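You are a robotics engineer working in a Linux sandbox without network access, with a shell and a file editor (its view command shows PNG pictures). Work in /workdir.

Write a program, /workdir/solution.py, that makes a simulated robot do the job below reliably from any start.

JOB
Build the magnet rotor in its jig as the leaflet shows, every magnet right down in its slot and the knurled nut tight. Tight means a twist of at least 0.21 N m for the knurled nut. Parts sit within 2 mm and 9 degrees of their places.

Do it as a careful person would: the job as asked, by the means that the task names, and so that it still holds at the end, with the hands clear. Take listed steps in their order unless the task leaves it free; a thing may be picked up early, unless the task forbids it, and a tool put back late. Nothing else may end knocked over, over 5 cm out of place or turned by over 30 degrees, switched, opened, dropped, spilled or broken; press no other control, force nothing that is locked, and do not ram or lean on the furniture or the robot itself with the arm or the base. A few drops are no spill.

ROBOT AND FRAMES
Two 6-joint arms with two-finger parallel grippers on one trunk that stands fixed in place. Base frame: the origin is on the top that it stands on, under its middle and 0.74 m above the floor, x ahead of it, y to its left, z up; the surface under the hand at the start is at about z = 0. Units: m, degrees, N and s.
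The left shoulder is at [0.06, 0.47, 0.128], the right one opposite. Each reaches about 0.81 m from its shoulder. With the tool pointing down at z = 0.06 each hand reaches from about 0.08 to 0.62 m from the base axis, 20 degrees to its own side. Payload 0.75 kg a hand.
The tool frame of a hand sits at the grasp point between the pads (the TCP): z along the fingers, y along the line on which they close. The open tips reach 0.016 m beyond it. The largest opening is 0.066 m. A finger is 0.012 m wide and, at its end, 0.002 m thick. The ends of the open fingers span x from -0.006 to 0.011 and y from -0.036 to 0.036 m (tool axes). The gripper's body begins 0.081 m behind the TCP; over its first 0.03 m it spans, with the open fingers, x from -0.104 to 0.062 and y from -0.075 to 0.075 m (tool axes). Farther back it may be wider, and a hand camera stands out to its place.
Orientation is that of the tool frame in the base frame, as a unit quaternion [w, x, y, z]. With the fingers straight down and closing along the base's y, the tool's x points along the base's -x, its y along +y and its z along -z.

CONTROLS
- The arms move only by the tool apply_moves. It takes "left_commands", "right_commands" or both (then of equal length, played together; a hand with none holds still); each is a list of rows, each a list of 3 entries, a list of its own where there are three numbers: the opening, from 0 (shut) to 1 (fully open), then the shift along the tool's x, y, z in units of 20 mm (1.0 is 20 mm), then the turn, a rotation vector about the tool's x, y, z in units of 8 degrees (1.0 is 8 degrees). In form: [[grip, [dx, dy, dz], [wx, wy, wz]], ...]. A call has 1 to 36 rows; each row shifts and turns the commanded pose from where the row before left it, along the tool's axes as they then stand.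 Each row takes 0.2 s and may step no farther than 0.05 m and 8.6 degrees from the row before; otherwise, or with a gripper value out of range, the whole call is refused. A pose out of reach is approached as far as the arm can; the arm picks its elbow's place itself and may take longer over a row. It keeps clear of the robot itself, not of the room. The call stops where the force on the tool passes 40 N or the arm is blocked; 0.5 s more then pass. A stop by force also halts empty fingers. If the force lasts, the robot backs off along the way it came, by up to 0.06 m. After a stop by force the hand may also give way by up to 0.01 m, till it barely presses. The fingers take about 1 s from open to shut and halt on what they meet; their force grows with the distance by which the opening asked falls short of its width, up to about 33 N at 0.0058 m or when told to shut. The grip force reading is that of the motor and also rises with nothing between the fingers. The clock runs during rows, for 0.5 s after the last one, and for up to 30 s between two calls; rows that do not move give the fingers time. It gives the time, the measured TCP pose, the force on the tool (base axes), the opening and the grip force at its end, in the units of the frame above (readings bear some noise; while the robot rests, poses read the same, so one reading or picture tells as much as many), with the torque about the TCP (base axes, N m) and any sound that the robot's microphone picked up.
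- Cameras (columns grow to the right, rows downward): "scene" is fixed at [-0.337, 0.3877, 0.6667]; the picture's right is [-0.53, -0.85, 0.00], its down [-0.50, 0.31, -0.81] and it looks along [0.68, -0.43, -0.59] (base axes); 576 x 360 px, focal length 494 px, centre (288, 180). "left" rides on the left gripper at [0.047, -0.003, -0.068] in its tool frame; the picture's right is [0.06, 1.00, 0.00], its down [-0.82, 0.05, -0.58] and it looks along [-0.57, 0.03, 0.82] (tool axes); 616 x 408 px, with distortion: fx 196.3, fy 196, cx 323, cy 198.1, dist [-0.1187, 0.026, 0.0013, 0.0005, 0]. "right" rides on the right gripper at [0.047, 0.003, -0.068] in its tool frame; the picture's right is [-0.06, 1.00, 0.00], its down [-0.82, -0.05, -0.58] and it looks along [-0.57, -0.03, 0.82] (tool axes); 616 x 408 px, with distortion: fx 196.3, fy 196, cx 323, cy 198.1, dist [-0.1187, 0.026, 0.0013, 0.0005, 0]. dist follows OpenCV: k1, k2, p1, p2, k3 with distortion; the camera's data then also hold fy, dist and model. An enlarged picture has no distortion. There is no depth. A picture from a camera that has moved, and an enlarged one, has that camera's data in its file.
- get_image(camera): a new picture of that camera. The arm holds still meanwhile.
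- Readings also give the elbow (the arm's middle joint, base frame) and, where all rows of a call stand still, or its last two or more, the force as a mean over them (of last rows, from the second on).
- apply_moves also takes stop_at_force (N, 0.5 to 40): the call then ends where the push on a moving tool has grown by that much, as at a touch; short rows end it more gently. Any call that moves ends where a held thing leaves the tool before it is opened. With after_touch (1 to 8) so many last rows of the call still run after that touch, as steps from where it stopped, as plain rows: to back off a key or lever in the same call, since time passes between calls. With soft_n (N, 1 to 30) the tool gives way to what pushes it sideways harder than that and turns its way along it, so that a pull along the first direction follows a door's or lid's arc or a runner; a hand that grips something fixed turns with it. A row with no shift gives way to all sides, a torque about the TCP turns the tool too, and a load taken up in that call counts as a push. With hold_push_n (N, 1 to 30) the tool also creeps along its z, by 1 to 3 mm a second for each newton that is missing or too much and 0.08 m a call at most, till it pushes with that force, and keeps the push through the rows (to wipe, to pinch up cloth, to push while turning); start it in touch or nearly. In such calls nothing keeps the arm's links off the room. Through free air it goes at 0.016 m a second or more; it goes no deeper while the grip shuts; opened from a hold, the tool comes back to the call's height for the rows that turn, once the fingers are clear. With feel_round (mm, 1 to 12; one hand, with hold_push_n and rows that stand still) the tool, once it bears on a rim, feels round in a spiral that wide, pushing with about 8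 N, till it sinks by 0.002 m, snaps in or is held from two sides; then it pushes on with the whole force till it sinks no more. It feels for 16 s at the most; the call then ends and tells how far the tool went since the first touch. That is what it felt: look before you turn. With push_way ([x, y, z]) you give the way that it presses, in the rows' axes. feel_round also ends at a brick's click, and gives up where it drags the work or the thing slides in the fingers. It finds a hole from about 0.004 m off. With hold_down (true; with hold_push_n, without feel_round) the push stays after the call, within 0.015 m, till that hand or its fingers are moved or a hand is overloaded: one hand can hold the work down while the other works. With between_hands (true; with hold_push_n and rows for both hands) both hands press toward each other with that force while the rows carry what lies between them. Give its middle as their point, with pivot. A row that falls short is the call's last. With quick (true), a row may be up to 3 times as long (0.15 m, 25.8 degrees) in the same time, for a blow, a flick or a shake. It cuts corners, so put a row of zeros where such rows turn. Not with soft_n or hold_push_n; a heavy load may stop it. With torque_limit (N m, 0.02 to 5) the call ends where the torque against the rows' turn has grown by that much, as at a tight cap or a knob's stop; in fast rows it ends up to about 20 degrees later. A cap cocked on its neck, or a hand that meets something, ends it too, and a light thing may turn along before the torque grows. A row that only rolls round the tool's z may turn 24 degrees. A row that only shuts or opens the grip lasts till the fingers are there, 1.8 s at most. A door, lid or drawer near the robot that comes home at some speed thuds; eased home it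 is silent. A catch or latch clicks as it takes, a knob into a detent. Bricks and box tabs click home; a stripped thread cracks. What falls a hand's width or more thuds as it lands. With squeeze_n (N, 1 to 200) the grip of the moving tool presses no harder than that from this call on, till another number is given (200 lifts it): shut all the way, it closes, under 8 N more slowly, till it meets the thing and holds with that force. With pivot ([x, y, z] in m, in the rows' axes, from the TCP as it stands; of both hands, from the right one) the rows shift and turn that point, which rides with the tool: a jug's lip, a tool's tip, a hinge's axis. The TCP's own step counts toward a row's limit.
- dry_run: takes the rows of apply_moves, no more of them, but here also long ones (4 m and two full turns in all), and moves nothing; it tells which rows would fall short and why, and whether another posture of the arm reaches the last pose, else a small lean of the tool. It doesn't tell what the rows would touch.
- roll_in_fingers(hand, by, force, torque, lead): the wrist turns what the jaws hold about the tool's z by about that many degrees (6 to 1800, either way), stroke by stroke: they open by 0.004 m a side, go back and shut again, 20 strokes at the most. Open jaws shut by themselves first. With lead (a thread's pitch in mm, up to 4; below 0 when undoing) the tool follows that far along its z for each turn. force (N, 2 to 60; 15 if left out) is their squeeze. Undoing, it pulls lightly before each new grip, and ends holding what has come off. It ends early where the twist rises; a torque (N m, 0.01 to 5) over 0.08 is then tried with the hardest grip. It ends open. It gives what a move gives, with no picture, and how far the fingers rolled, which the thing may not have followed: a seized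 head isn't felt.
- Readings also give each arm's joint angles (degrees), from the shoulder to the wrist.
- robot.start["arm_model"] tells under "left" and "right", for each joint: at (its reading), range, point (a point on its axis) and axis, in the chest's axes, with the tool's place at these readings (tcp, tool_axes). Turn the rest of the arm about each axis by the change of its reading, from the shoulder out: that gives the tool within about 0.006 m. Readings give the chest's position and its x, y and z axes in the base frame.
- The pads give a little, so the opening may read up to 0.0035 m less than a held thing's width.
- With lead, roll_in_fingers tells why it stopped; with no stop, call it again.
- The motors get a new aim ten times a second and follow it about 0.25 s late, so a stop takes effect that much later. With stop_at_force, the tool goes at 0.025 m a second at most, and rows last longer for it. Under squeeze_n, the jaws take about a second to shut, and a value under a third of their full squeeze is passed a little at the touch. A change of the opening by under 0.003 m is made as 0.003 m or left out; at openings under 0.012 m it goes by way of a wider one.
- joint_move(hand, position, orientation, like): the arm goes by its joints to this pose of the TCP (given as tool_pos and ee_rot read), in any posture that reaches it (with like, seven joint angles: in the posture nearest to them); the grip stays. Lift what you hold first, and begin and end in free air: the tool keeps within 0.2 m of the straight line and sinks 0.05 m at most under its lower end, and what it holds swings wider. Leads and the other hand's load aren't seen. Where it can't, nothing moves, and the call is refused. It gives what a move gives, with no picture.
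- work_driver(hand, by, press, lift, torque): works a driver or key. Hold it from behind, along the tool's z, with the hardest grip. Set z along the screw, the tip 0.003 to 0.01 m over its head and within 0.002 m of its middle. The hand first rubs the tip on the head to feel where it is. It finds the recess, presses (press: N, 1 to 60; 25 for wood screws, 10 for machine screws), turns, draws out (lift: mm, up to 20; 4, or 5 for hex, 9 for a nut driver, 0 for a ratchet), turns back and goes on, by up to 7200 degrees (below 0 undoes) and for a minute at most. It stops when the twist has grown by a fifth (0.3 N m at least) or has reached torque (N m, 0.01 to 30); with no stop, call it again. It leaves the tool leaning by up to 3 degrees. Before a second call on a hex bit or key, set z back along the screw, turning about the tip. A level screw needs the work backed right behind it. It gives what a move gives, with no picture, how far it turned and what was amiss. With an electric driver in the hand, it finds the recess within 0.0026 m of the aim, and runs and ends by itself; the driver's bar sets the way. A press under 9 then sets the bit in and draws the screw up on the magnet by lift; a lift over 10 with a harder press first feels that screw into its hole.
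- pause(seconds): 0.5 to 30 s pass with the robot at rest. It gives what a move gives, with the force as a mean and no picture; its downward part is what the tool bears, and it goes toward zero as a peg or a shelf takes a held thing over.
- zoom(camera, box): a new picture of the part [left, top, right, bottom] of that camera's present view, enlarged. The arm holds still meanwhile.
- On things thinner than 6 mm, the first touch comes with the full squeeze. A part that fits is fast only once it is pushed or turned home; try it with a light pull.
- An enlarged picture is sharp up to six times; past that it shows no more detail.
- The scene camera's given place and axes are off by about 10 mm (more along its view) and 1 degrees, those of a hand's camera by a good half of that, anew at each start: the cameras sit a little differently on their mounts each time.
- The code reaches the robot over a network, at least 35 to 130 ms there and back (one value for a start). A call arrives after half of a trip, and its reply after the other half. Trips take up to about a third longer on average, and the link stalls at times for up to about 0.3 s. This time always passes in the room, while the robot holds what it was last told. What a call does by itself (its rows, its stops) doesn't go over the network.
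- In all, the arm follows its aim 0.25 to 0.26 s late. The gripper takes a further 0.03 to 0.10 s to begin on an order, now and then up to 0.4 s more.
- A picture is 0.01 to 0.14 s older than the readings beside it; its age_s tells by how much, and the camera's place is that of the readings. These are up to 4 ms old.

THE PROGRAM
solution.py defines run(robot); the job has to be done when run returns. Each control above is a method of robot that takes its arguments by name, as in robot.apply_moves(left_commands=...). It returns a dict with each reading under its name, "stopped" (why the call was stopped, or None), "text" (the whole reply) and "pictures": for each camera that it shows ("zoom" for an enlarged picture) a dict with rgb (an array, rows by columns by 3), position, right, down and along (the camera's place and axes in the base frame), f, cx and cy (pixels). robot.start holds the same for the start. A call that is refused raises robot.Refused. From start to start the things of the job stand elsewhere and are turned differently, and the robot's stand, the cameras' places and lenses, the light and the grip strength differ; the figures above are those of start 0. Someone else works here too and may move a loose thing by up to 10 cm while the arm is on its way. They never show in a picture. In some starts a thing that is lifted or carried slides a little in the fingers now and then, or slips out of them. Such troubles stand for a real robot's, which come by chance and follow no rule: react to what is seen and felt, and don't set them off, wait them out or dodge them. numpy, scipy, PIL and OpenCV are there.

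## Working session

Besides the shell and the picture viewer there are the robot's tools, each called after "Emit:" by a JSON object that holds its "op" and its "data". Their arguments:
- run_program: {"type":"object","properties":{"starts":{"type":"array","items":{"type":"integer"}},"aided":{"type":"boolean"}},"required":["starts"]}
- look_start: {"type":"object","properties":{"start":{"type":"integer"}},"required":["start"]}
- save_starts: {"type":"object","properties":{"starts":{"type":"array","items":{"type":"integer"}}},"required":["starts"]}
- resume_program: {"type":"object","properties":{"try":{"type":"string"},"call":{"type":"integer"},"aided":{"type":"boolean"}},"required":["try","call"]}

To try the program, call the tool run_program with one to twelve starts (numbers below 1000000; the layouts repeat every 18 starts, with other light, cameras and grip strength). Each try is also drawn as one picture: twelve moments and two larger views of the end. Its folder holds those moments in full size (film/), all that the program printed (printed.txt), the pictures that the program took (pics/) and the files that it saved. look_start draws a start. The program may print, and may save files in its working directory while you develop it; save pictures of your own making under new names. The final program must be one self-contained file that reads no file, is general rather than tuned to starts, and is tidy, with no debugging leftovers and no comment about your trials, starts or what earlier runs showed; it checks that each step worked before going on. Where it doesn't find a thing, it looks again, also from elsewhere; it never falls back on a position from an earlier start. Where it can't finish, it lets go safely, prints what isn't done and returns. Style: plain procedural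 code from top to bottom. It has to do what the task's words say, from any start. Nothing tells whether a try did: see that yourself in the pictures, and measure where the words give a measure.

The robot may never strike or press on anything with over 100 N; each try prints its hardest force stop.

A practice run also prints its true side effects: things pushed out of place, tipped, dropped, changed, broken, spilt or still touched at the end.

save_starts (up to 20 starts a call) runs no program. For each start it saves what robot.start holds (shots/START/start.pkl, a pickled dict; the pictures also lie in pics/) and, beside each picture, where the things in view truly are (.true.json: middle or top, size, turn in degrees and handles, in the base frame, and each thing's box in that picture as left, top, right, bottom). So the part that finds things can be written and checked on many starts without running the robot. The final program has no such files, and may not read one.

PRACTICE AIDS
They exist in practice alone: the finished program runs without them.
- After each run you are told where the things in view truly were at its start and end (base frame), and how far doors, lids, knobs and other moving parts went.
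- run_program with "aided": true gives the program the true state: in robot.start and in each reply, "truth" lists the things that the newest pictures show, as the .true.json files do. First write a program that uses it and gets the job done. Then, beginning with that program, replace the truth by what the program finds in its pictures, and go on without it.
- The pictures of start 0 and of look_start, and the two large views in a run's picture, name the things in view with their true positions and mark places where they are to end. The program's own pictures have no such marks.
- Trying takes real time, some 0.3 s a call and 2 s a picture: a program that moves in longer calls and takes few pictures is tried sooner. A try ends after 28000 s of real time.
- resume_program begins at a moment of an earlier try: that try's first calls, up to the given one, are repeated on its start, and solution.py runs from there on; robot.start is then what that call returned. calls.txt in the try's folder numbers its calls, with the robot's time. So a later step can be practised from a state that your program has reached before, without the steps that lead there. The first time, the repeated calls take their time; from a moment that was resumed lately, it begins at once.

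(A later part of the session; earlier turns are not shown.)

```bash
cd /workdir/dev; cat s/f_calib.py s/g_find.py
```

```text
# ---------------------------------------------------------------- calibration

HAND = np.vstack([corners_of((-108, 72), (-75, 75), [-96]), corners_of((-134, 72), (-75, 75), (-126, -180))])


def leaning(towards, by):
    """The turn that leans the hand by so many degrees, its back going towards a heading."""
    return rz(towards) @ ry(by) @ rz(-towards)


def forwardmost(T):
    """How far ahead the foot of a backward leaning board must be to clear the hand."""
    corners = apply(T, HAND)
    return (corners[:, 0] - 0.45 * corners[:, 2]).max()


def off_body(arm, T):
    """How far the hand keeps from the arm's own foot and from the mast, which leans back from the origin."""
    mast = apply(inv(T), corners_of(range(-300, 1, 50), [0], range(0, 500, 25)))
    foot = apply(inv(T), [*apply(arm["chest"], arm["points"][0])[:2], 15])
    return min(norm(mast - np.clip(mast, [-134, -75, -220], [72, 75, -70]), axis=1).min(),
               norm(foot - np.clip(foot, [-17, -50, -240], [13, 50, -30])) - 105)


def facing(arm, point, turn, distance):
    """The pose with this turn from which the camera sees a point clear of the fingers."""
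    return at(*point) @ turn @ at(*-(arm["mount"][:3, 3] + distance * unit([-0.2, 0, 1])))


def lookouts(arm, point, distances, leans, lowest):
    """The poses within reach, with their joint readings, from which the camera sees a point."""
    found = []
    for lean in leans:
        for towards in range(0, 360, 60 if lean else 360):
            for yaw in range(0, 360, 45):
                for distance in distances:
                    T = facing(arm, point, leaning(towards, lean) @ rz(yaw) @ DOWN, distance)
                    T = at(z=max(0, lowest - T[2, 3])) @ T
                    eye = apply(T, arm["mount"][:3, 3])
                    if (forwardmost(T) < STATE["jig"][0, 3] + 40 and off_body(arm, T) > 70
                            and not hidden((point + 35 * unit(eye - point))[None], eye, STATE["built"])[0]):
                        found.append((T, joints_for(arm, T)))
    return [(T, q) for T, q in found if q is not None]


def find_jig(arm):
    """The jig's pose, looked for from several places; None if it isn't seen."""
    for x, y in ((240, 75), (200, 0), (200, 170), (300, 120)):
        if not swing(arm, facing(arm, [x, y, 0], rz(-90) @ DOWN, 290), still=2):
            continue
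        view = look(arm, [x, y, 0], 130)
        T, _ = snap(view, JIG, [at(x, y) @ rz(yaw) for yaw in range(0, 180, 5)], 130, level=True)
        view = look_at(arm, JIG, measure_jig(view, T, 25)[0], 15)
        T, share = max((measure_jig(view, T @ rz(yaw), 30) for yaw in (0, 180)), key=lambda found: found[1])
        DEBUG(view, JIG, T, share)
        if share > 0.55:
            return at(*T[:2, 3]) @ rz(heading(T))
    return None


def measure_jig(view, T, reach):
    poses = [near @ rz(yaw) for near in at_depths(view, T, np.arange(-0.12, 0.12, 0.025)) for yaw in (-6, -3, 0, 3, 6)]
    return fit([view], JIG, snap(view, JIG, poses, reach)[0], [20] * 6, reaches=(12, 10, 8, 5, 3, 2, 2))


def measure_fingers(arm, views):
    """The fingertips' pose in the camera's frame; the lightest of several pictures sets them off best."""
    view = dict(views[0], camera=np.eye(4), covers=[], image=np.max([v["image"] for v in views], axis=0))
    shape, expected = finger_shape(arm["width"]), inv(arm["read_mount"]) @ at(*TIP)
    poses = [T @ rz(yaw) for T in at_depths(view, expected, np.arange(-0.15, 0.15, 0.008)) for yaw in (-1, 0, 1)]
    T, _ = snap(view, shape, poses, 18, shrink=2)
    return fit([view], shape, T, [1, 1, 1, 10, 10, 10], reaches=(8, 6, 4, 3, 2, 2))


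def misfit(T, spread):
    return np.r_[np.degrees(rotvec(T)), T[:3, 3]] / spread


def adjust(arm, jig, sights, fingers=None):
    """Solve for the joint offsets, the camera's mount and the jig's pose in the arm's own frame."""
    def misses(x):
        offsets, mount, place = np.r_[0, x[:5]], arm["read_mount"] @ twist(x[5:11]), jig @ twist(x[11:])
        terms = [misfit(inv(place) @ forward(arm, q + offsets)[0] @ mount @ seen, [0.15, 0.15, 0.1, 0.3, 0.3, 0.3])
                 for q, seen in sights]
        if fingers is not None:
            terms.append(misfit(at(*-TIP) @ mount @ fingers, [0.5, 1.5, 0.05, 0.05, 0.05, 0.05]))
        return np.concatenate(terms + [np.degrees(x[:5]) / 2, np.degrees(x[5:8]), x[8:11] / 6,
                                       np.degrees(x[11:14]) / [0.5, 0.5, 10], x[14:] / [30, 30, 8]])
    x = least_squares(misses, np.zeros(17), loss="soft_l1", f_scale=2, x_scale="jac", max_nfev=30).x
    arm["offsets"], arm["mount"] = np.r_[0, x[:5]], at(*-TIP) @ arm["read_mount"] @ twist(x[5:11])
    arm["base"] = jig @ inv(jig @ twist(x[11:]))
    return np.median(abs(misses(x)))


def calibrate(arm, jig):
    """Look at the jig from many sides and correct the arm's readings by it."""
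    sights, finger_views, visited = [], [], []
    weights = np.array([4, 3, 3, 1.5, 1.5, 0.6])
    for count in (1, 2, 8):
        options, chosen = lookouts(arm, middle_of(JIG, jig), (190, 260), (0, 20, 35), 125), []
        while len(chosen) < count:
            chosen.append(max(options, key=lambda option: min(
                [norm((option[1] - q) * weights) for q in visited], default=-norm(option[1] - arm["q"]))))
            visited.append(chosen[-1][1])
        while chosen:
            T, q = chosen.pop(int(np.argmin([abs(q - arm["q"]).max() for _, q in chosen])))
            if not swing(arm, tip_pose(arm, q) if joints_for(arm, T) is None else T, still=2):
                continue
            view = look_at(arm, JIG, jig, 5 if sights else 25)
            seen, share = measure_jig(view, jig, 50)
            DEBUG(view, JIG, seen, share)
            if share > 0.55:
                sights.append((view["q"], inv(view["camera"]) @ seen))
                adjust(arm, jig, sights)
            if len(chosen) % 3 == 0:
                finger_views.append(zoom(arm, [200, 100, 450, 266]))
    fingers, share = measure_fingers(arm, finger_views)
    DEBUG(dict(finger_views[0], camera=np.eye(4), covers=[]), finger_shape(arm["width"]), fingers, share)
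    miss = adjust(arm, jig, sights, fingers if share > 0.5 else None)
    say("calibrated", len(sights), "%.2f %.2f" % (share, miss))
    return len(sights) > 5 and share > 0.5 and miss < 3


def anchor(jig):
    """Shift the common frame so that both shoulders stand where the robot tells; gives the jig's pose in it."""
    told = np.array([apply(arm["chest"], arm["points"][0]) for arm in ARMS.values()])
    found = np.array([apply(arm["base"], point) for arm, point in zip(ARMS.values(), told)])
    turn = turn_onto((found[0] - found[1]) * [1, 1, 0], (told[0] - told[1]) * [1, 1, 0])
    shift = at(*(told.mean(0) - apply(turn, found.mean(0)))[:2]) @ turn
    for arm in ARMS.values():
        arm["base"] = shift @ arm["base"]
    return shift @ jig


# ---------------------------------------------------------------- finding the parts

CARRY = 135
FLOOR = corners_of(range(-150, 600, 3), range(-500, 700, 3), [0])
PARK = {"left": at(170, 390, 200) @ rz(-90) @ DOWN, "right": at(170, -390, 200) @ rz(90) @ DOWN}


def rise(arm, height=CARRY):
    """Lift the hand straight up, drawing it in where it would run out of reach."""
    here = tip_pose(arm)
    inward = unit((apply(arm["chest"], arm["points"][0]) - here[:3, 3]) * [1, 1, 0])
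    if here[2, 3] < height - 5:
        any(move(arm, at(*inward * by) @ at(z=height - here[2, 3]) @ here, still=0) for by in (0, 15, 40))
    if arm["halted"] and tip_pose(arm)[2, 3] > CARRY - 30:
        joint_move(arm, arm["command"])


def travel(arm, T):
    """Go to T over all that stands on the table."""
    rise(arm)
    if not swing(arm, at(z=max(0, CARRY - T[2, 3])) @ T, still=1 + (T[2, 3] >= CARRY)):
        return False
    return T[2, 3] >= CARRY or move(arm, T, still=2)


def park(arm):
    if norm(tip_pose(arm)[:3, 3] - PARK[arm["hand"]][:3, 3]) > 40:
        travel(arm, PARK[arm["hand"]])


def other(arm):
    return ARMS["left" if arm["hand"] == "right" else "right"]


def make_way(arm, point):
    """Park the other arm unless it keeps well to its own side of a point."""
    if (tip_pose(other(arm))[1, 3] - point[1]) * (1 if arm["hand"] == "right" else -1) < 190:
        park(other(arm))


def visit(arm, point, distance, leans):
    """Go to the nearest lookout on a point, with the first of these leans that is in reach."""
    for lean in leans:
        options = lookouts(arm, point, [distance], [lean], CARRY)
        if options:
            return travel(arm, min(options, key=lambda option: abs(option[1] - arm["q"]).max()
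                                   + max(0, abs(option[1][5]) - 2))[0])
    return False


def shown(view, colour, points):
    """The colour map's values at those points that are in sight, and which these are."""
    seen = np.flatnonzero(in_sight(view, points))
    x, y = np.int32(pixels_of(view, points[seen]) / 3).T
    return colour_map(view, colour, 3)[y, x], seen


def mark_bare(views):
    """Note where these pictures show the bare table and where they show something else."""
    bare = np.zeros(len(FLOOR), bool)
    for view in views:
        values, seen = shown(view, "table", FLOOR)
        bare[seen] |= values > 0
        STATE["bare"][seen] = bare[seen]


def survey():
    """Picture the whole work area from above with both hand cameras, from other places each time."""
    views, aside = [], (0, -40, 40)[STATE["surveys"] % 3]
    for hand, rows in (("right", (-260, -100)), ("left", (60, 220, 380, 520))):
        arm = ARMS[hand]
        park(other(arm))
        rise(arm)
        set_grip(arm, 66)
        for i, y in enumerate(rows):
            for x in (90, 250, 410)[::(-1) ** i]:
                point = [x + aside / 2, y + aside, 0]
                if norm((point - apply(arm["chest"], arm["points"][0]))[:2]) > 120:
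                    if visit(arm, point, 320, (0, 15, 30, 45)):
                        views.append(look(arm, point, 130))
                        DEBUG(views[-1], None, None, tag="survey")
    STATE.update(views=views, surveys=STATE["surveys"] + 1, taken=[])
    mark_bare(views)


def free_room(without=None, radius=0):
    """A function of points: how far each is from the nearest place where the table isn't bare."""
    bare = STATE["bare"] if without is None else STATE["bare"] | (norm((FLOOR - without)[:, :2], axis=1) < radius)
    bare = cv2.medianBlur(np.uint8(bare).reshape(250, 400), 3)
    room = 3 * cv2.distanceTransform(bare, cv2.DIST_L2, 3)
    return lambda points: room[tuple(np.clip(np.int32((points - FLOOR[0])[:, :2] / 3 + 0.5), 0, [249, 399]).T)]


def views_round(place, radius, distance=220, slope=42, count=2):
    """Pictures of a place from several sides."""
    arm, views = ARMS["left" if place[1] > -20 else "right"], []
    park(other(arm))
    options = lookouts(arm, place, [distance], (15, 30, 45), CARRY)

    def cost(option):
        sight = apply(option[0], arm["mount"][:3, 3]) - place
        alike = sum(max(0, 1.5 * slope - angle_between(sight, view["camera"][:3, 3] - place)) for view in views)
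        return abs(angle_between(sight, [0, 0, 1]) - slope) + alike + 6 * abs(option[1] - arm["q"]).max()
    while options and len(views) < count:
        if travel(arm, options.pop(int(np.argmin([cost(option) for option in options])))[0]):
            views.append(look(arm, place, radius))
    return views


def tilt_of(T):
    return angle_between(T[:3, 2], [0, 0, 1])


def leans(T):
    return 5 < tilt_of(T) < 175


def bottom_of(shape, T):
    return apply(T, shape["corners"])[:, 2].min()


def about_middle(shape, T, turn):
    return at(*middle_of(shape, T)) @ turn @ at(*-middle_of(shape, T)) @ T


def rest_poses(shape, fallen, step):
    """The ways in which a part may lie, with its middle over the origin."""
    poses, period = [], max(shape["period"], 1)
    for tilt in shape["tilts"] + shape["fallen"] * fallen:
        for yaw in range(0, 360 if tilt % 180 else period, step):
            for spin in range(0, period, max(45, 2 * step)) if tilt and "width" in shape else [0]:
                T = rz(yaw) @ rx(tilt) @ rz(spin) @ at(z=-shape["height"] / 2)
                poses.append(at(z=shape["raised"] * (not fallen) - bottom_of(shape, T)) @ T)
    return poses


def best_rest(views, shape, place, fallen, reach, step, shrink):
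    """The pose round a place that the pictures agree on best, and its score."""
    across = np.arange(-reach, reach + 1, 1.5)
    shifts = corners_of(across, across, np.arange(-3, 22 if fallen else 4, 1.5))
    found = [search(views, shape, [at(*place[:2]) @ rest], shifts, shrink, 1) for rest in rest_poses(shape, fallen, step)]
    return sorted(found, key=lambda one: 0.02 * leans(one[0]) - one[1])


def candidates(views, shape, fallen):
    """Where some pictures show things like this part, the likeliest first."""
    poses, spacing, hits = rest_poses(shape, fallen, 2 * shape["step"]), 3 * shape["reach"], []
    grid = corners_of(range(-40, 600, spacing), range(-420, 680, spacing), [middle_of(shape, poses[0])[2]])
    for view in views:
        busy = cv2.dilate(cv2.blur(colour_map(view, shape["colour"], 3), (3, 3)), np.ones((spacing // 2,) * 2)) > 0.2
        near = grid[in_sight(view, grid)]
        for place, (x, y) in zip(near, np.int32(pixels_of(view, near) / 3)):
            if busy[y, x]:
                hits.append(snap(view, shape, [at(*place[:2]) @ rest for rest in poses], 0.55 * spacing, True))
    places, found = [], []
    for T, _ in sorted(hits, key=lambda hit: -hit[1]):
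        place = middle_of(shape, T)
        seeing = [view for view in views if in_sight(view, apply(T, shape["corners"])).mean() > 0.7]
        if seeing and is_loose(shape, T) and len(places) < 20 and all(norm((place - p)[:2]) > 12 for p in places):
            places.append(place)
            T, score = best_rest(seeing, shape, place, fallen, shape["reach"], shape["step"], 3)[0]
            found.append((T, score * len(seeing) / (len(seeing) + 0.2)))
    found = sorted((one for one in found if is_loose(shape, one[0])), key=lambda one: -one[1])
    say("candidates", shape["name"], *["%.2f(%d,%d,%d t%d)" % (s, *middle_of(shape, T), tilt_of(T)) for T, s in found[:5]])
    return found


def is_loose(shape, T):
    """Whether a pose lies within the work area and clear of the mast and of what is built."""
    place = middle_of(shape, T)
    floor = STATE["bare"][norm((FLOOR - place)[:, :2], axis=1) < 75]
    return (place[0] > -30 and norm(place[:2]) > 62 and floor.sum() > 100
            and not hidden(place[None], place + [0, 0, 0.1], STATE["built"])[0]
            and all(norm(place - middle_of(WIDE, slot)) > 9 for slot in STATE["waiting"]))


def identify(views, shape, place, fallen, reach):
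    """Fit a part round a place to close pictures; gives its pose, its score and the share of edges that match."""
    found, nudges = [], corners_of(*[np.arange(-3, 3.1, 1.0)] * 3)
    for T, score in best_rest(views, shape, place, fallen, reach, 2 * shape["step"] // 3, 5)[:3]:
        for size in (10, 5):
            poses = [T] + [T @ rz(spin) for spin in range(0, shape["period"] * (shape["colour"] == "grey"), 2 * size)]
            if leans(T):
                poses += [about_middle(shape, T, twist(np.r_[np.radians(turn), 0, 0, 0]))
                          for turn in corners_of(*[(-size, 0, size)] * 3)]
            else:
                poses += [T @ rz(spin) for spin in (-size, -size / 2, size / 2, size) if shape["period"]]
            T, score = search(views, shape, poses, nudges, 3, 1)
        found.append((score - 0.02 * leans(T), T))
    score, T = max(found, key=lambda one: one[0])
    views = [dict(view, camera=T @ inv(snap(view, shape, [T], 2, shrink=2)[0]) @ view["camera"]) for view in views]
    tilt = 6 if leans(T) else 0.03
    T, share = fit(views, shape, T, [tilt, tilt, 6, 1, 1, 1], frame=at(*middle_of(shape, T)), reaches=(5, 3, 2, 2))
    for view in views:
        DEBUG(view, shape, T, share)
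    return T, score, share


def measure(view, shape, T, reach):
    """Fit a part that rests near T to one picture; gives its pose and the share of its edges that match."""
    poses, spins = [T], (-6, -3, 0, 3, 6) if shape["period"] else [0]
    if leans(T):
        poses = [about_middle(shape, T, rx(a) @ ry(b)) for a in (-4, 0, 4) for b in (-4, 0, 4)]
    elif "width" in shape and T[2, 3] > 2:
        view = dict(view, covers=view["covers"] + moved(T, [solid(drum(150, -20, 10.8))]))
        shape = dict(shape, body=[shape["corners"].clip([-99, -99, 11])])
    T = snap(view, shape, [P @ rz(spin) for P in poses for spin in spins], reach, True)[0]
    tilt, height = 3 if leans(T) else 0.03, 2 if shape["radius"] > 30 and shape is not SHAFT or shape is NUT else 0.05
    T, share = fit([view], shape, T, [tilt, tilt, 10, 20, 20, height], frame=at(*middle_of(shape, T)))
    DEBUG(view, shape, T, share)
    return T, share


def confirm(shape, place, fallen):
    """Look closely at a likely place; gives the pose of what is most like the part and its score over a sure one."""
    for _ in range(2):
        views = views_round(place, shape["radius"] + shape["reach"] + 5)
        if not views:
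            return None, 0
        T, score, share = identify(views, shape, place, fallen, shape["reach"] + 3)
        say("confirm", shape["name"], middle_of(shape, T), "tilt %.0f score %.2f share %.2f" % (tilt_of(T), score, share))
        if norm((middle_of(shape, T) - place)[:2]) < 14 or score < 0.7 * shape["sure"]:
            break
        place = middle_of(shape, T)
    if "width" in shape and identify(views, WIDE if shape is NARROW else NARROW, middle_of(shape, T), fallen, 6)[1] > score:
        return None, 0
    for level in (0, shape["raised"]):
        T = at(z=(level - bottom_of(shape, T)) * (abs(level - bottom_of(shape, T)) < 3.5)) @ T
    return T, score / shape["sure"] * is_loose(shape, T)


def locate(shape, near=None):
    """Find a loose part: where it was last seen and round there, else in the survey, else in new surveys."""
    best = None, 0.8
    for attempt in range(0 if near is not None else 1, 5):
        fallen = near is not None or attempt > 2
        if attempt == 0:
            places = [middle_of(shape, near)]
        else:
            if attempt > 1:
                survey()
            views = STATE["views"] if attempt > 1 or near is None else views_round(near[:3, 3], 150, 300, 22, 3)
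            mark_bare(views[:0] if views is STATE["views"] else views)
            places = [middle_of(shape, T) for T, score in candidates(views, shape, fallen) if score > 0.4 * shape["sure"]]
            places = [place for place in places if views is not STATE["views"]
                      or all(norm((place - taken)[:2]) > 20 for taken in STATE["taken"])][:attempt + 1]
        for place in places:
            T, sureness = confirm(shape, place, fallen)
            if sureness > 1:
                return T
            best = max(best, (T, sureness), key=lambda one: one[1])
    if best[0] is None:
        raise Unfinished("the " + shape["name"] + " wasn't found")
    return best[0]
```

```bash
cd /workdir/dev; cat s/h_handle.py
```

```text
# ---------------------------------------------------------------- planning grips

def hand_points(opening):
    """Points on the outside of the fingers and of the hand, in the fingertips' frame."""
    fingers = [(x * (5 + 0.3 * h), y * (opening / 2 + 2 + 0.46 * h), -h)
               for h in (0, 8, 16, 28) for x in (-1, 0, 1) for y in (-1, 1)]
    return np.vstack([fingers, HAND, HAND * [1, 0, 1], HAND * [1, 0.5, 1]])


def opening_for(width):
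    return min(66, max(34, width + 14))


def strain(arm, P, opening, room):
    """How awkward it is to work with the fingertips at P, having come from above; inf where it can't be done."""
    points = apply(P, hand_points(opening))
    if points[24:, 2].min() < 5 or off_body(arm, P) < 30:
        return np.inf
    cost = (angle_between(P[:3, 2], [0, 0, -1]) / 30) ** 2 + max(0, 70 - off_body(arm, P)) / 5
    cost += max(0, forwardmost(P) - max(P[0, 3] + 20, STATE["jig"][0, 3] + 70)) / 5
    cost += 2 * (np.clip(1 - room(points) / 8, 0, 1) * np.clip(1 - points[:, 2] / 45, 0, 1)).sum()
    if len(STATE["built"]) > 1 and P[2, 3] < 60:
        near = norm((points - STATE["jig"][:3, 3])[:, :2], axis=1) < 45
        cost += 5 * (near & (points[:, 2] < 105)).sum() * (norm((P - STATE["jig"])[:2, 3]) > 30)
    for lift in (0, max(25, CARRY - P[2, 3])):
        q = joints_for(arm, at(z=lift) @ P)
        if q is None:
            return np.inf
        cost += max(0, 50 - np.degrees(q[2])) / 10 + 5 * max(0, abs(q[5]) - 2.6) + 3 * max(0, q[4] - 2)
    return cost


def grips_on(shape, T):
    """The grips that a part offers where it lies: its pose, the fingertips' pose in its frame, the width, a cost."""
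    found, floor = [], min(3, bottom_of(shape, T))
    for T in [T] + [T @ at(z=shape["height"]) @ rx(180)] * (shape["two_ended"] and tilt_of(T) > 60):
        for yaw, width, cost in shape["grips"]:
            for tilt in range(-180, 180, 5 if leans(T) or "sight" in shape else 10):
                P = T @ at(z=shape["grip_height"]) @ rz(yaw) @ ry(tilt) @ DOWN @ at(z=3)
                lift = max(0, floor + 1 - apply(P, corners_of((-5, 5), (-width / 2, width / 2), [0]))[:, 2].min())
                if P[2, 2] < -0.5 and abs(P[2, 1]) < 0.5 and lift < 4.5:
                    unseen = max(0, shape.get("sight", 0) - abs(27.5 - tilt)) / 3
                    found.append((T, inv(T) @ at(z=lift) @ P, width, cost + unseen + 40 * P[2, 1] ** 2))
    return found


def plan(shape, T, hands, goals_for):
    """The easiest way to take a part and bring it to one of the goals that goals_for lists for a grip."""
    room, starts, ends, best = free_room(middle_of(shape, T), shape["corners"][:, 0].max() + 8), [], {}, (np.inf,)
    for rank, arm in enumerate(ARMS[hand] for hand in hands):
        for T, G, width, cost in grips_on(shape, T):
            goals = [(goal, extra) for goal, extra in goals_for(G) if (goal @ G)[2, 2] < -0.5]
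            if goals:
                cost += 2 * rank + 4 * sum(turn_size(T @ G, P) < 25 for P in STATE["failed grips"])
                starts.append((cost + strain(arm, T @ G, opening_for(width), room), arm, T, G, width, goals))
    for cost, arm, T, G, width, goals in sorted(starts, key=lambda start: start[0]):
        for goal, extra in goals:
            if cost + extra < best[0]:
                key = arm["hand"], *np.round(goal @ G, 2).flat
                if key not in ends:
                    ends[key] = strain(arm, goal @ G, width + 10, room)
                best = min(best, (cost + extra + ends[key], arm, T, G, width, goal), key=lambda option: option[0])
    return best


def turning_place(hand):
    """A bare spot, turned so that the hand can lean far to both sides there."""
    room, spots = free_room(), corners_of(range(60, 400, 30), range(-80, 520, 30), [0])
    best = np.inf, None
    for spot in spots[np.argsort(-room(spots))[:40]]:
        for yaw in range(0, 360, 30):
            cost = max(0, 70 - room(spot[None])[0]) / 5
            for lean in (-50, 40, 0):
                if cost < best[0]:
                    cost += strain(ARMS[hand], at(*spot) @ rz(yaw) @ at(z=10) @ ry(lean) @ DOWN, 44, room)
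            best = min(best, (cost, at(*spot) @ rz(yaw)), key=lambda option: option[0])
    if best[1] is None:
        raise Unfinished("there is no room to turn a part over")
    say("turning place", best[0], six(best[1]))
    return best[1]


def rests_at(shape, place, G):
    """How a part in the grip G can be set down at a turning place; upright is best."""
    spin = np.degrees(np.arctan2(-G[0, 1], G[1, 1]))
    rests = [(ry(tilt) @ rz(-spin) @ at(z=-shape["height"] / 2), abs(tilt) / 3)
             for tilt in ((0, 90, -90, 180) if shape["colour"] == "dark" else (0,))]
    return [(place @ at(z=-bottom_of(shape, T)) @ T, cost) for T, cost in rests]


# ---------------------------------------------------------------- taking and setting down

def take(arm, shape, T, G, width):
    """Take a part from where it lies; gives its pose in the fingertips' frame."""
    STATE["last seen"] = T
    make_way(arm, T[:3, 3])
    rise(arm)
    set_grip(arm, opening_for(width))
    back, far = -(T @ G)[:3, 2], 75 if shape is SHAFT else 45
    if not travel(arm, at(*far * back) @ T @ G):
        STATE["failed grips"].append(T @ G)
        raise Mishap("the hand didn't get to the " + shape["name"])
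    for reach, stages in ((12 if "width" in shape else 22, [far - 22]), (3, [15, 6, 0])):
        seen, share = measure(look_at(arm, shape, T, reach + 3), shape, T, reach)
        if share < 0.4 or angle_between(seen[:3, 2], T[:3, 2]) > 15:
            raise Mishap("the " + shape["name"] + " isn't where it was")
        spin = heading(inv(T) @ seen)
        T = STATE["last seen"] = seen @ rz(-spin) if abs(spin) > 30 else seen
        approach(arm, T @ G, stages, back)
    if norm((tip_pose(arm) - T @ G)[:3, 3]) > 2.5:
        approach(arm, T @ G, [15, 6, 0], back)
    miss = (inv(T @ G) @ tip_pose(arm))[:3, 3]
    if norm(miss) > 4:
        STATE["failed grips"].append(T @ G)
        raise Mishap("the fingers didn't get round the " + shape["name"])
    set_grip(arm, 0)
    send(arm, [arm["command"]] * 2)
    say("shut", miss, "w %.1f" % arm["width"])
    if not -3.8 < arm["width"] - width < 3.5:
        STATE["failed grips"].append(T @ G)
        raise Mishap("the fingers missed the " + shape["name"])
    H = at(-miss[0], 0, -miss[2]) @ inv(G) @ inv(T) @ seen
    arm["held"], arm["load"], arm["part"] = width, 0.5 * (shape is CORE), (shape, H)
    STATE["taken"].append(middle_of(shape, T))
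    STATE["bare"] |= norm((FLOOR - middle_of(shape, T))[:, :2], axis=1) < shape["radius"] * (middle_of(shape, T)[2] < 17)
    move(arm, at(z=25) @ tip_pose(arm), step=5, still=0)
    return H


def in_hand(arm, shape, H, views):
    """Measure how a part sits in the fingers, where it may have slid or swivelled."""
    tip = tip_pose(arm)
    sight = unit((middle_of(shape, H) - arm["mount"][:3, 3]) * [1, 0, 1])
    ways = np.array([sight, np.cross(sight, [0, 1, 0]), [0, 1, 0]])
    poses = [tip @ at(*depth * sight) @ ry(swivel) @ H for depth in range(-6, 7, 2) for swivel in range(-12, 13, 3)]
    shifts = corners_of([-0.7, 0, 0.7], np.arange(-8, 8.1, 0.3), [-0.4, 0, 0.4]) @ ways @ tip[:3, :3].T
    T, _ = search(views, shape, poses, shifts)
    T, share = fit(views, shape, T, [1, 5, 1 if len(shape["grips"]) == 4 else 5, 3, 0.5, 3], frame=tip, reaches=(7, 5, 3, 2, 2))
    for view in views:
        DEBUG(view, shape, T, share, "_held")
    say("in hand", shape["name"], "%.2f" % share, six(inv(tip) @ T @ inv(H)))
    return inv(tip) @ T if share > 0.35 else H


def let_go(arm, by, back=25):
    """Open by so much and draw the fingers away along their own direction."""
    width, arm["held"], arm["load"] = arm["held"] or arm["width"], 0, 0
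    set_grip(arm, width + by)
    move(arm, tip_pose(arm) @ at(z=-back), step=5, still=0)


def lower(arm, T, heights):
    """Go down over T through these heights; False as soon as something holds the hand up."""
    for height in heights:
        move(arm, at(z=height) @ T, step=3)
        trace("%.0f:%.1f,%.1f,%.1f" % (height, *(tip_pose(arm) - at(z=height) @ T)[:3, 3]))
        if tip_pose(arm)[2, 3] - T[2, 3] - max(height, 0) > 4:
            return False
    return True


def set_down(arm, shape, H, goal):
    """Stand a held part on the table."""
    make_way(arm, goal[:3, 3])
    if not travel(arm, at(z=35) @ goal @ inv(H)):
        raise Mishap("the hand didn't get to the bare spot")
    H = in_hand(arm, shape, H, [look_at(arm, shape, tip_pose(arm) @ H, 9)])
    approach(arm, goal @ inv(H), (18, 7))
    lower(arm, goal @ inv(H), (2, -1.5, -4))
    STATE["last seen"] = goal
    let_go(arm, 14, 55 if shape is SHAFT else 30)


def fetch(shape, T, hands, goals):
    """Take a part so that it can go to one of the goals, setting it down and turning it first if need be."""
    for _ in range(5):
        cost, *choice = plan(shape, T, hands, lambda G: [(goal, 0) for goal in goals if G[2, 2] < -0.6])
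        direct = cost < 40 and not (shape is NUT and tilt_of(T) > 60)
        if not direct:
            place = turning_place(hands[0])
            cost, *choice = plan(shape, T, ARMS, lambda G: rests_at(shape, place, G))
        if not choice:
            raise Unfinished("the " + shape["name"] + " lies out of reach")
        arm, T, G, width, goal = choice
        say("plan", shape["name"], arm["hand"], direct, "cost %.1f w %.1f" % (cost, width), six(T @ G @ DOWN), six(goal @ G @ DOWN))
        H = take(arm, shape, T, G, width)
        if direct:
            return arm, H, goal
        set_down(arm, shape, H, goal)
        T = locate(shape, goal)
    raise Unfinished("the " + shape["name"] + " couldn't be turned upright")
```

```bash
cd /workdir/dev; cat s/i_steps.py; cat main.py; cat rs.sh
```

```text
# ---------------------------------------------------------------- stacking the parts on the jig

TRIAL_TURNS = (0, 0, 1.5, -1.5, 0, 3, -3, 0)


def hover(arm, T, height):
    """Bring the fingertips so high over T."""
    if arm["halted"] or norm((tip_pose(arm) - at(z=height) @ T)[:3, 3]) > 12:
        if not travel(arm, at(z=height) @ T):
            raise Mishap("the hand didn't get to the jig")


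def post_watch(arm):
    """Put a hand's camera where it sees the jig from the side, with what the other hand holds over it."""
    point, side = apply(STATE["jig"], [0, 0, 105]), 1 if arm["hand"] == "left" else -1
    for towards, lean in ((120, 55), (110, 45), (135, 45), (95, 55), (100, 35), (75, 50)):
        T = facing(arm, point, leaning(side * towards, lean) @ rz(side * towards) @ DOWN, 240)
        if norm((tip_pose(arm) - T)[:3, 3]) < 10 or off_body(arm, T) > 40 and travel(arm, T):
            return
    raise Unfinished("the " + arm["hand"] + " hand can't get a view of the jig")


def look_across(arm):
    """The watching hand's picture of what this hand holds over the jig."""
    return with_fingers(look(other(arm), apply(STATE["jig"], [0, 0, 100]), 62), arm)


def feel_round(arm):
    """Press the held part lightly on the rim that holds it up and let the robot feel round for the hole."""
    send(arm, [arm["command"]] * 10, hold_push_n=6, feel_round=3, push_way=(-tip_pose(arm)[2, :3]).tolist())
    halt(arm)


def insert(arm, T, turn, entry, end):
    """One try at lowering the fingertips from the height entry over T to end; backs off if the part doesn't go in."""
    T = at(*T[:2, 3]) @ rz(turn) @ at(*-T[:2, 3]) @ T
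    for _ in range(3):
        approach(arm, T, (entry + 14, entry + 8, entry + 3))
        trace("aim %.1f,%.1f" % tuple((tip_pose(arm) - T)[:2, 3]))
        if norm((tip_pose(arm) - T)[:2, 3]) < 0.8:
            break
    lower(arm, T, np.r_[np.arange(entry - 2, end + 2, -5.5), end])
    heights = [np.inf, tip_pose(arm)[2, 3] - T[2, 3]]
    while max(end, 0) + 2.8 < heights[-1] < heights[-2] - 3:
        feel_round(arm)
        heights.append(tip_pose(arm)[2, 3] - T[2, 3])
        say("felt", (tip_pose(arm) - T)[:3, 3])
    if heights[-1] <= max(end, 0) + 2.8:
        say("peck ok")
        return True
    say("peck BLOCKED")
    move(arm, at(z=entry + 25) @ T, step=4, still=2)
    return False


def stack_on(arm, shape, H, goal, entry, end):
    """Put the held shaft into the jig, or another held part over the shaft."""
    if shape is SHAFT:
        post_watch(other(arm))
    else:
        make_way(arm, goal[:3, 3])
    for turn in TRIAL_TURNS:
        hover(arm, goal @ inv(H), entry + 25)
        views = [look_at(arm, shape, tip_pose(arm) @ H, 9)]
        H = in_hand(arm, shape, H, views + [look_across(arm)] if shape is SHAFT else views)
        if insert(arm, goal @ inv(H), turn, entry, end):
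            return let_go(arm, 16)
    raise Mishap("the " + shape["name"] + " didn't go on")


def on_jig(shape, seat):
    """A part's pose if it is on the jig, at whatever height it hangs there."""
    views = views_round(middle_of(shape, seat) + [0, 0, 10], shape["radius"] + 22)
    if not views:
        raise Unfinished("no hand can get a view of the jig")
    for view in views:
        view["covers"] += STATE["built"]
    poses = [seat @ rz(yaw) for yaw in range(0, max(shape["period"], 1), 6)]
    T, score = search(views, shape, poses, corners_of((-1, 0, 1), (-1, 0, 1), np.arange(-1, 58, 0.5)), slack=1)
    T, share = fit(views, shape, T, [3, 3, 5, 2, 2, 3], reaches=(7, 5, 3, 2, 2))
    for view in views:
        DEBUG(view, shape, T, share, "_onjig")
    say("on jig", shape["name"], "score %.2f share %.2f" % (score, share), six(inv(seat) @ T))
    return T if share > 0.35 and score > 0.6 * shape["sure"] else None


def clear_hands():
    """Set down whatever is held and lift both hands clear."""
    for arm in ARMS.values():
        if arm["held"]:
            shape, H = arm["part"]
            try:
                set_down(arm, shape, H, rests_at(shape, turning_place(arm["hand"]), inv(H))[0][0])
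            except Mishap as mishap:
                print("MISHAP", mishap)
        if not arm["held"]:
            set_grip(arm, arm["width"] + 12)
        rise(arm)


def stack(shape, height, entry, end):
    """Fetch a part and seat it at this height on the jig."""
    seat = STATE["jig"] @ at(z=height)
    goals = [seat @ rz(yaw) for yaw in range(0, 360, shape["period"] or 15)]
    T = locate(shape)
    for _ in range(6):
        try:
            arm, H, goal = fetch(shape, T, ["left", "right"], goals)
            stack_on(arm, shape, H, goal, entry, end)
        except Mishap as mishap:
            print("MISHAP", mishap)
            clear_hands()
        T = on_jig(shape, seat)
        if T is not None and T[2, 3] - height < 1.5 + 2 * (shape is not PLATE):
            return STATE["built"].extend(moved(seat, shape["solids"]))
        if T is None:
            T = locate(shape, STATE["last seen"])
    raise Unfinished("the " + shape["name"] + " isn't in its place")


# ---------------------------------------------------------------- the magnets

def core_in(view):
    """The core's pose as one picture shows it."""
    view["covers"] += moved(STATE["jig"] @ at(z=8), SHAFT["solids"])
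    T = snap(view, CORE, [STATE["core"] @ rz(yaw) for yaw in (-6, -4, -2, 0, 2, 4, 6)], 5, True)[0]
    T, share = fit([view], CORE, T, [0.3, 0.3, 5, 3, 3, 0.7], reaches=(7, 5, 3, 2, 2))
    DEBUG(view, CORE, T, share)
    trace("core %.2f %.1f,%.1f,%.1f,%.1f" % (share, *six(inv(STATE["core"]) @ T)[2:]))
    if share < 0.35:
        raise Mishap("the core isn't to be seen")
    return T


def sight_magnet(arm, shape, H):
    """Measure the held magnet and the core with both hand cameras; gives the grip and the core's pose."""
    own, across = look_at(arm, shape, tip_pose(arm) @ H, 9), look_across(arm)
    core = core_in(look_at(arm, CORE, STATE["core"], 2))
    across["camera"] = core @ inv(core_in(across)) @ across["camera"]
    return in_hand(arm, shape, H, [own, across]), core


def shades(view, points):
    """How light the points in sight are, in blue, which reflections of brass lack."""
    x, y = np.int32(np.round(pixels_of(view, points[in_sight(view, points)]))).T
    return np.float32(view["rgb"][y, x, 2])


def slot_state(shape, slot):
    """Whether a slot is filled, and whether something dark stands out over the core's face round it."""
    inside, beside = [], []
    for arm in ARMS.values():
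        view = look_at(arm, CORE, STATE["core"] @ at(z=15), 8)
        core = core_in(view)
        face = np.median(shades(view, apply(core, ring(27, 30)[:, :3])))
        inside.extend(shades(view, apply(core @ slot, corners_of((-4, -2, 0, 2, 4), (-0.7, 0.7), [30]))) / face)
        around = shades(view, apply(core @ slot, rectangle(0, 0, shape["width"] + 3, 8, 30, 8)[:, :3])) / face
        beside.append((around < 0.6).sum())
    say("slot %.2f" % np.median(inside), *beside)
    return np.median(inside) > 0.28, min(beside) > 1 or max(beside) > 5


def put_magnet(arm, shape, H, slot):
    """Put the held magnet into a slot, given in the core's frame; True if it is then seen right down in it."""
    post_watch(other(arm))
    for turn in TRIAL_TURNS:
        hover(arm, STATE["core"] @ slot @ inv(H), 85)
        H, core = sight_magnet(arm, shape, H)
        T, beside_shaft = core @ slot @ inv(H), shape is WIDE and arm["held"] < 6
        if insert(arm, T, turn, 30, (81 if beside_shaft else 75) - T[2, 3]):
            break
    else:
        raise Mishap("the " + shape["name"] + " didn't go into its slot")
    let_go(arm, 4, 15)
    STATE["last seen"] = STATE["jig"]
    hover(arm, T, 85)
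    filled, proud = slot_state(shape, slot)
    if proud:
        set_grip(arm, 0)
        top = pose(T[:3, :3], apply(core @ slot, [0, 0, 31.5]))
        approach(arm, top, (40, 30))
        lower(arm, top, np.arange(24, -2, -5))
        hover(arm, T, 85)
        filled, proud = slot_state(shape, slot)
    return filled and not proud


def fill_slot(shape, slot, in_tray):
    """Fetch a magnet from its place in the tray, or from wherever it has got to, and put it into a slot."""
    T, goals = in_tray, [STATE["core"] @ slot @ rz(yaw) for yaw in (0, 180)]
    for _ in range(6):
        try:
            arm, H, goal = fetch(shape, T, ["right", "left"], goals)
            if put_magnet(arm, shape, H, inv(STATE["core"]) @ goal):
                return
        except Mishap as mishap:
            print("MISHAP", mishap)
            clear_hands()
        shares = [measure(view, shape, in_tray, 5)[1] for view in views_round(middle_of(shape, in_tray), 30)]
        T = in_tray if min(shares, default=0) > 0.5 else locate(shape, STATE["last seen"])
    raise Unfinished("a " + shape["name"] + " isn't in its slot")


def fill_slots(shape, radius):
    """Put four magnets into the slots at this radius."""
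    if not STATE["waiting"]:
        tray, STATE["core"] = locate(TRAY), STATE["jig"] @ at(z=39.5)
        STATE["waiting"] = [tray @ T for _, T in TRAY_SLOTS]
    for yaw in (0, 90, 180, 270):
        fill_slot(shape, rz(yaw) @ at(radius) @ rz(90), STATE["waiting"].pop(0))
        checkpoint("m%d_%d" % (radius, yaw))


# ---------------------------------------------------------------- the nut

def grip_nut(arm, height, roll):
    """Grip the nut on the shaft from straight above, with the wrist at this roll."""
    tips = [STATE["jig"] @ at(z=height + 5.5) @ rz(yaw) @ DOWN @ at(1) for yaw in range(0, 360, 5)]
    options = [(T, joints_for(arm, T)) for T in tips]
    T = min((option for option in options if option[1] is not None), key=lambda option: abs(option[1][5] - roll))[0]
    if norm((tip_pose(arm) - T)[:3, 3]) > 15:
        travel(arm, at(z=25) @ T)
        approach(arm, T, (12, 5))
    else:
        swing(arm, at(z=2) @ T)
    approach(arm, T, [0])
    set_grip(arm, 0)
    say("nut grip", (tip_pose(arm) - T)[:3, 3], "q5 %.0f w %.1f" % (np.degrees(arm["q"][5]), arm["width"]))
    if not 26 < arm["width"] < 32:
        raise Unfinished("the nut isn't on the shaft")


def turn_nut(arm, by, step, **options):
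    """Turn the gripped nut clockwise about its axis, following the thread; False if it stopped early."""
    axis, count = arm["command"] @ at(2.5), int(np.ceil(by / step))
    angles = by * np.arange(1, count + 1) / count
    return send(arm, [at(z=-angle / 240) @ axis @ rz(angle) @ at(-2.5) for angle in angles], **options)


def screw_nut():
    """Run the nut down in long strokes, then tighten it in short ones."""
    arm, height, twists = ARMS["left"], 83, []
    park(other(arm))
    set_grip(arm, 42)
    for _ in range(20):
        grip_nut(arm, height, 2.6)
        first = arm["q"][5]
        free = turn_nut(arm, 280, 8, torque_limit=0.15)
        height = max(73.5, height - np.degrees(first - arm["q"][5]) / 240)
        say("turned %.0f height %.1f" % (np.degrees(first - arm["q"][5]), height), free, STATE["reply"]["left_moment"])
        if not free:
            for _ in range(8):
                turn_nut(arm, 4, 2)
                twists.append(STATE["reply"]["left_moment"][2])
                if arm["width"] < 27.7:
                    break
            say("twists", twists, arm["width"])
        set_grip(arm, 42)
        if sum(twist > 0.28 for twist in twists) >= 4:
            break
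    rise(arm)
    on_jig(NUT, STATE["jig"] @ at(z=73.5))
    if sum(twist > 0.25 for twist in twists) < 2:
        raise Unfinished("the nut isn't tight")


# ---------------------------------------------------------------- the job

def prepare():
    """Find the jig, calibrate both arms on it and survey the table."""
    for hand in ("right", "left"):
        joint_move(ARMS[hand], PARK[hand])
    STATE["jig"] = find_jig(ARMS["left"])
    if STATE["jig"] is None:
        raise Unfinished("the jig wasn't found")
    for arm in ARMS.values():
        if not any(calibrate(arm, STATE["jig"]) for _ in range(3)):
            raise Unfinished("the " + arm["hand"] + " arm couldn't be calibrated")
        park(arm)
    STATE["jig"] = anchor(STATE["jig"])
    STATE["built"] += moved(STATE["jig"], JIG["solids"])
    survey()


STEPS = [("finding the jig", prepare, ()),
         ("the shaft", stack, (SHAFT, 8, 20, -1.5)),
         ("the lower plate", stack, (PLATE, 35.5, 56.5, 0)),
         ("the core", stack, (CORE, 39.5, 52.5, -1)),
         ("the wide magnets", fill_slots, (WIDE, 14)),
         ("the narrow magnets", fill_slots, (NARROW, 22.5)),
         ("the upper plate", stack, (PLATE, 69.5, 22.5, -1)),
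         ("the nut", stack, (NUT, 83, 9, -1)),
         ("tightening the nut", screw_nut, ())]
import traceback
RESUME=None
def run(robot):
    t0=time.process_time()
    if RESUME: resume(robot,RESUME[0]);first=RESUME[1]
    else: set_up(Proxy(robot));first=0
    try:
        for i,(name,step,arguments) in list(enumerate(STEPS))[first:]:
            say('=====',name,'cpu %.0f'%(time.process_time()-t0));STATE["failed grips"]=[]
            step(*arguments);checkpoint('s%d'%i)
        for arm in ARMS.values():park(arm)
        say('ALL DONE')
    except SystemExit:pass
    except Exception:print(traceback.format_exc())
    pickle.dump(LOG,open('log.pkl','wb'))
    builtins.print(*open('out.txt').read().strip().split('\n')[-2:],sep='\n')
#!/bin/bash
# rs.sh RUN CK FIRST  -> build resuming from checkpoint ; rs.sh alone -> full
cd /workdir/dev; cp main.py e.py
[ -n "$1" ] && echo "RESUME=('/workdir/runs/$1/ck_$2.pkl',$3)" >> e.py
[ -n "$4" ] && cat $4 >> e.py
./mk.sh e.py; [ -n "$1" ] && grep -h "CHECKPOINT $2 " /workdir/runs/$1/{printed,out}.txt -s; python -m pyflakes /workdir/solution.py 2>/dev/null | head
```

```bash
cd /workdir/dev; cat dbg.py mk.sh rp.py rep.py md.py t21.py; ls ../runs | tail -20
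```

```text
import pickle
def draw(view,shape,T,gamma=.7,col=(255,0,0),im=None):
    if im is None: im=np.ascontiguousarray((255*(view['rgb']/255)**gamma).astype(np.uint8))
    uv,_=project(view,T,seen_edges(view,shape,T))
    for u in uv:
        if abs(u).max()<3000: cv2.circle(im,(int(u[0]*16),int(u[1]*16)),14,col,-1,cv2.LINE_AA,4)
    return im
np.set_printoptions(linewidth=200,suppress=True,formatter={'float':'{:6.2f}'.format})
def six(T): return np.r_[np.degrees(rotvec(T)),T[:3,3]]
import os,time,sys,builtins
_OUT=[]
def print(*a,**k):
    if 'robot' not in STATE or not hasattr(STATE['robot'],'n'):return builtins.print(*a,**k)
    with open('out.txt','a') as f:builtins.print(*a,file=f)
LOG=[]
def slimr(r):return {k:({c:{a:b for a,b in p.items() if a!='rgb'} for c,p in v.items()} if k=='pictures' else v) for k,v in r.items() if k not in('text','truth')}
class Proxy:
    def __init__(s,r,n=0): LOG.append((n,'start',{},slimr(r.start)));s.r=r;s.n=n;s.start=r.start;s.Refused=r.Refused;s.truth=r.start.get('truth')
    def __getattr__(s,k):
        f=getattr(s.r,k)
        def g(**kw):
            s.n+=1;r=f(**kw)
            if r.get('truth'):s.truth=r['truth']
            LOG.append((s.n,k,kw,slimr(r)))
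            if r.get('stopped'):print('  [call %d %s stopped: %s]'%(s.n,k,r['stopped']))
            return r
        return g
_N=[0]
def DEBUG(view,shape,T,share=None,tag=''):
    if 'robot' not in STATE:return
    os.makedirs('d',exist_ok=True);_N[0]+=1
    im=draw(view,shape,T) if shape else np.array(view['rgb'],order='C')
    name='%03d_c%d_%s%s'%(_N[0],STATE['robot'].n,shape.get('name','fingers').replace(' ','') if shape else '',tag)
    cv2.putText(im,name+(' %.2f'%share if share is not None else ''),(4,16),0,.55,(255,255,0),1,cv2.LINE_AA)
    cv2.imwrite('d/'+name+'.jpg',im[...,::-1],[1,88])
def checkpoint(name):
    st={k:v for k,v in STATE.items() if k not in('robot','views')};st['slots']=[(s['name'],T) for s,T in TRAY_SLOTS];st['reply']={k:v for k,v in st['reply'].items() if k!='pictures'}
    if 'views' in STATE:
        f=os.path.abspath('views%d.pkl'%STATE['surveys']);st['viewfile']=STATE.get('viewfile') if STATE.get('viewfile','').endswith('views%d.pkl'%STATE['surveys']) else f
        if st['viewfile']==f and not os.path.exists(f):pickle.dump([{k:x for k,x in v.items() if k in('rgb','f','middle','camera','covers','fingers','q')} for v in STATE['views']],open(f,'wb'))
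    pickle.dump((st,{h:{k:v for k,v in a.items() if k!='part'} for h,a in ARMS.items()},STATE['robot'].n),open('ck_%s.pkl'%name,'wb'));print('CHECKPOINT',name,'call',STATE['robot'].n,'t',STATE['reply']['time'])
def resume(robot,path):
    st,arms,n=pickle.load(open(path,'rb'));STATE.update(st);ARMS.update(arms);STATE['robot']=Proxy(robot,n)
    if 'slots' in st:TRAY_SLOTS[:]=[({'wide magnet':WIDE,'narrow magnet':NARROW}[k],T) for k,T in st['slots']]
    if 'viewfile' in st:STATE['views']=[dict(v,image=cv2.GaussianBlur(16*np.sqrt(np.float32(v['rgb'])+4),(0,0),.8)) for v in pickle.load(open(st['viewfile'],'rb'))]
def truth(name):
    return [t for t in STATE['robot'].truth if name in t['name']]
_T=[]
def trace(x):_T.append(x)
def say(*a):
    if _T:print('    ',*_T);_T.clear()
    print('[%d %.0fs]'%(STATE['robot'].n,STATE['reply']['time']),*a)
#!/bin/bash
cd /workdir/dev; cat s/*.py dbg.py $1 > /workdir/solution.py; python -m py_compile /workdir/solution.py
from lib import *
import json
class Run:
    def __init__(s,name,ck='s0'):
        s.d=d='/workdir/runs/%s/'%name;st,arms,n=pickle.load(open(d+'ck_%s.pkl'%ck,'rb'));STATE.clear();STATE.update(st);STATE.setdefault('waiting',[]);ARMS.update(arms)
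        s.log={e[0]:e for e in pickle.load(open(d+'log.pkl','rb'))}
        Z=[n for n,e in s.log.items() if e[1]=='zoom'];P=sorted(glob.glob(d+'pics/*_zoom.png'),key=lambda f:int(f.split('/')[-1].split('_')[0]))
        s.pic=dict(zip(Z[::-1],P[::-1]));s.nz=(len(Z),len(P))
    def view(s,c):
        n,k,kw,r=s.log[c];note(next(s.log[i][3] for i in range(c,-1,-1) if i in s.log and 'left_tool_pos' in s.log[i][3]));arm=ARMS[kw['camera']];p=dict(r['pictures']['zoom'],rgb=cv2.imread(s.pic[c])[...,::-1].copy())
        v=view_of(p,tip_pose(arm)@arm['mount']);v.update(q=arm['q'],call=c,hand=arm['hand']);return with_fingers(v,arm)
    def calls(s,pat):
        return [int(f.split('/')[-1].split('_')[1][1:]) for f in sorted(glob.glob(s.d+'d/*%s*.jpg'%pat))]
import sys,glob,re
for d in sorted(glob.glob('/workdir/runs/%s_start*'%sys.argv[1]),key=lambda d:int(d.split('start')[-1])):
    L=open(d+'/out.txt').read().split('\n');o=[];
    for l in L:
        if '=====' in l:o.append('|'+l.split('===== ')[1].split(' cpu')[0].replace('the ','').replace(' ','')[:6])
        elif 'peck ok' in l:o.append('.')
        elif ' felt ' in l:o.append('f')
        elif 'peck BLOCKED' in l:o.append('x')
        elif 'MISHAP' in l:o.append('<%s>'%l.split('MISHAP ')[1])
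        elif 'stopped:' in l and 'torque grew' not in l and 'it sank and' not in l:o.append('<STOP %s>'%l.split()[1])
        elif re.search('Error|Unfinished|Refused|Not done',l):o.append('!!'+l[-70:])
        elif 'ALL DONE' in l:o.append(l)
        elif ' plan ' in l and 'False' in l:o.append('T')
    print(d.split('/')[-1],''.join(o))
import sys,glob,re,cv2
from ml import montage
d,sel=sys.argv[1:3];fs=sorted(glob.glob('/workdir/runs/%s/d/*.jpg'%d))
if re.match(r'^[\d,:-]+$',sel):
    idx=set()
    for p in sel.split(','):
        a=p.split(':');idx|=set(range(int(a[0]),int(a[-1])+1))
    fs=[f for f in fs if int(f.split('/')[-1].split('_')[0]) in idx]
else:fs=[f for f in fs if re.search(sel,f.split('/')[-1])]
n=len(fs);cols=int(sys.argv[3]) if len(sys.argv)>3 else 4;sc=float(sys.argv[4]) if len(sys.argv)>4 else .6
montage([cv2.imread(f)[...,::-1] for f in fs],['']*n,'/workdir/m1.png',cols,sc);print(n)
from lib import *
D=pickle.load(open('/tmp/spin.pkl','rb'))
def dd(z):
    arcs,x=ring(6.9,z,72),np.sqrt(6.9**2-10.67**2/4)
    return np.vstack([arcs[abs(arcs[:,1])<5.2]]+[line((x,y,z),(-x,y,z),14) for y in(5.33,-5.33)])
def prof(vs,T,z,shrink,col,anchor):
    sh=dict(height=140,solids=SHAFT['solids'][2:],edges=lambda eye:np.vstack([dd(z)]+[flanks(4.97,66,82,eye),ring(3.77,84,24)]*anchor))
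    if col:sh.update(colour='grey',body=[drum(6.9,64,65,10.67),drum(4.9,64,84)])
    return np.array([sum(snap(v,sh,[T@rz(a)],1.5,shrink=shrink)[1] for v in vs)/len(vs) for a in range(0,180,5)])
for z,shrink,col,anchor in ((64.2,2,0,1),(64.2,1,0,1),(64.2,2,1,1),(64.2,1,1,1),(64.2,1,0,0),(64.2,1,1,0)):
    o=[]
    for name,yaw,T,vs,later in D:
        T=at(*T[:3,3])@rz(yaw);p=prof(vs,T,z,shrink,col,anchor);a=(p.argmax()*5+90)%180-90
        o.append('%d/%.2f'%(a,max(p[:2].max(),p[-1])-p[5:-4].max()))
    print(z,shrink,col,anchor,*o,flush=True)
038_start2
039_start108
039_start111
039_start112
039_start114
039_start115
039_start117
039_start120
039_start123
039_start124
039_start125
040_start4
041_start4
042_start4
043_start216
043_start217
043_start218
043_start222
043_start228
043_start231
```

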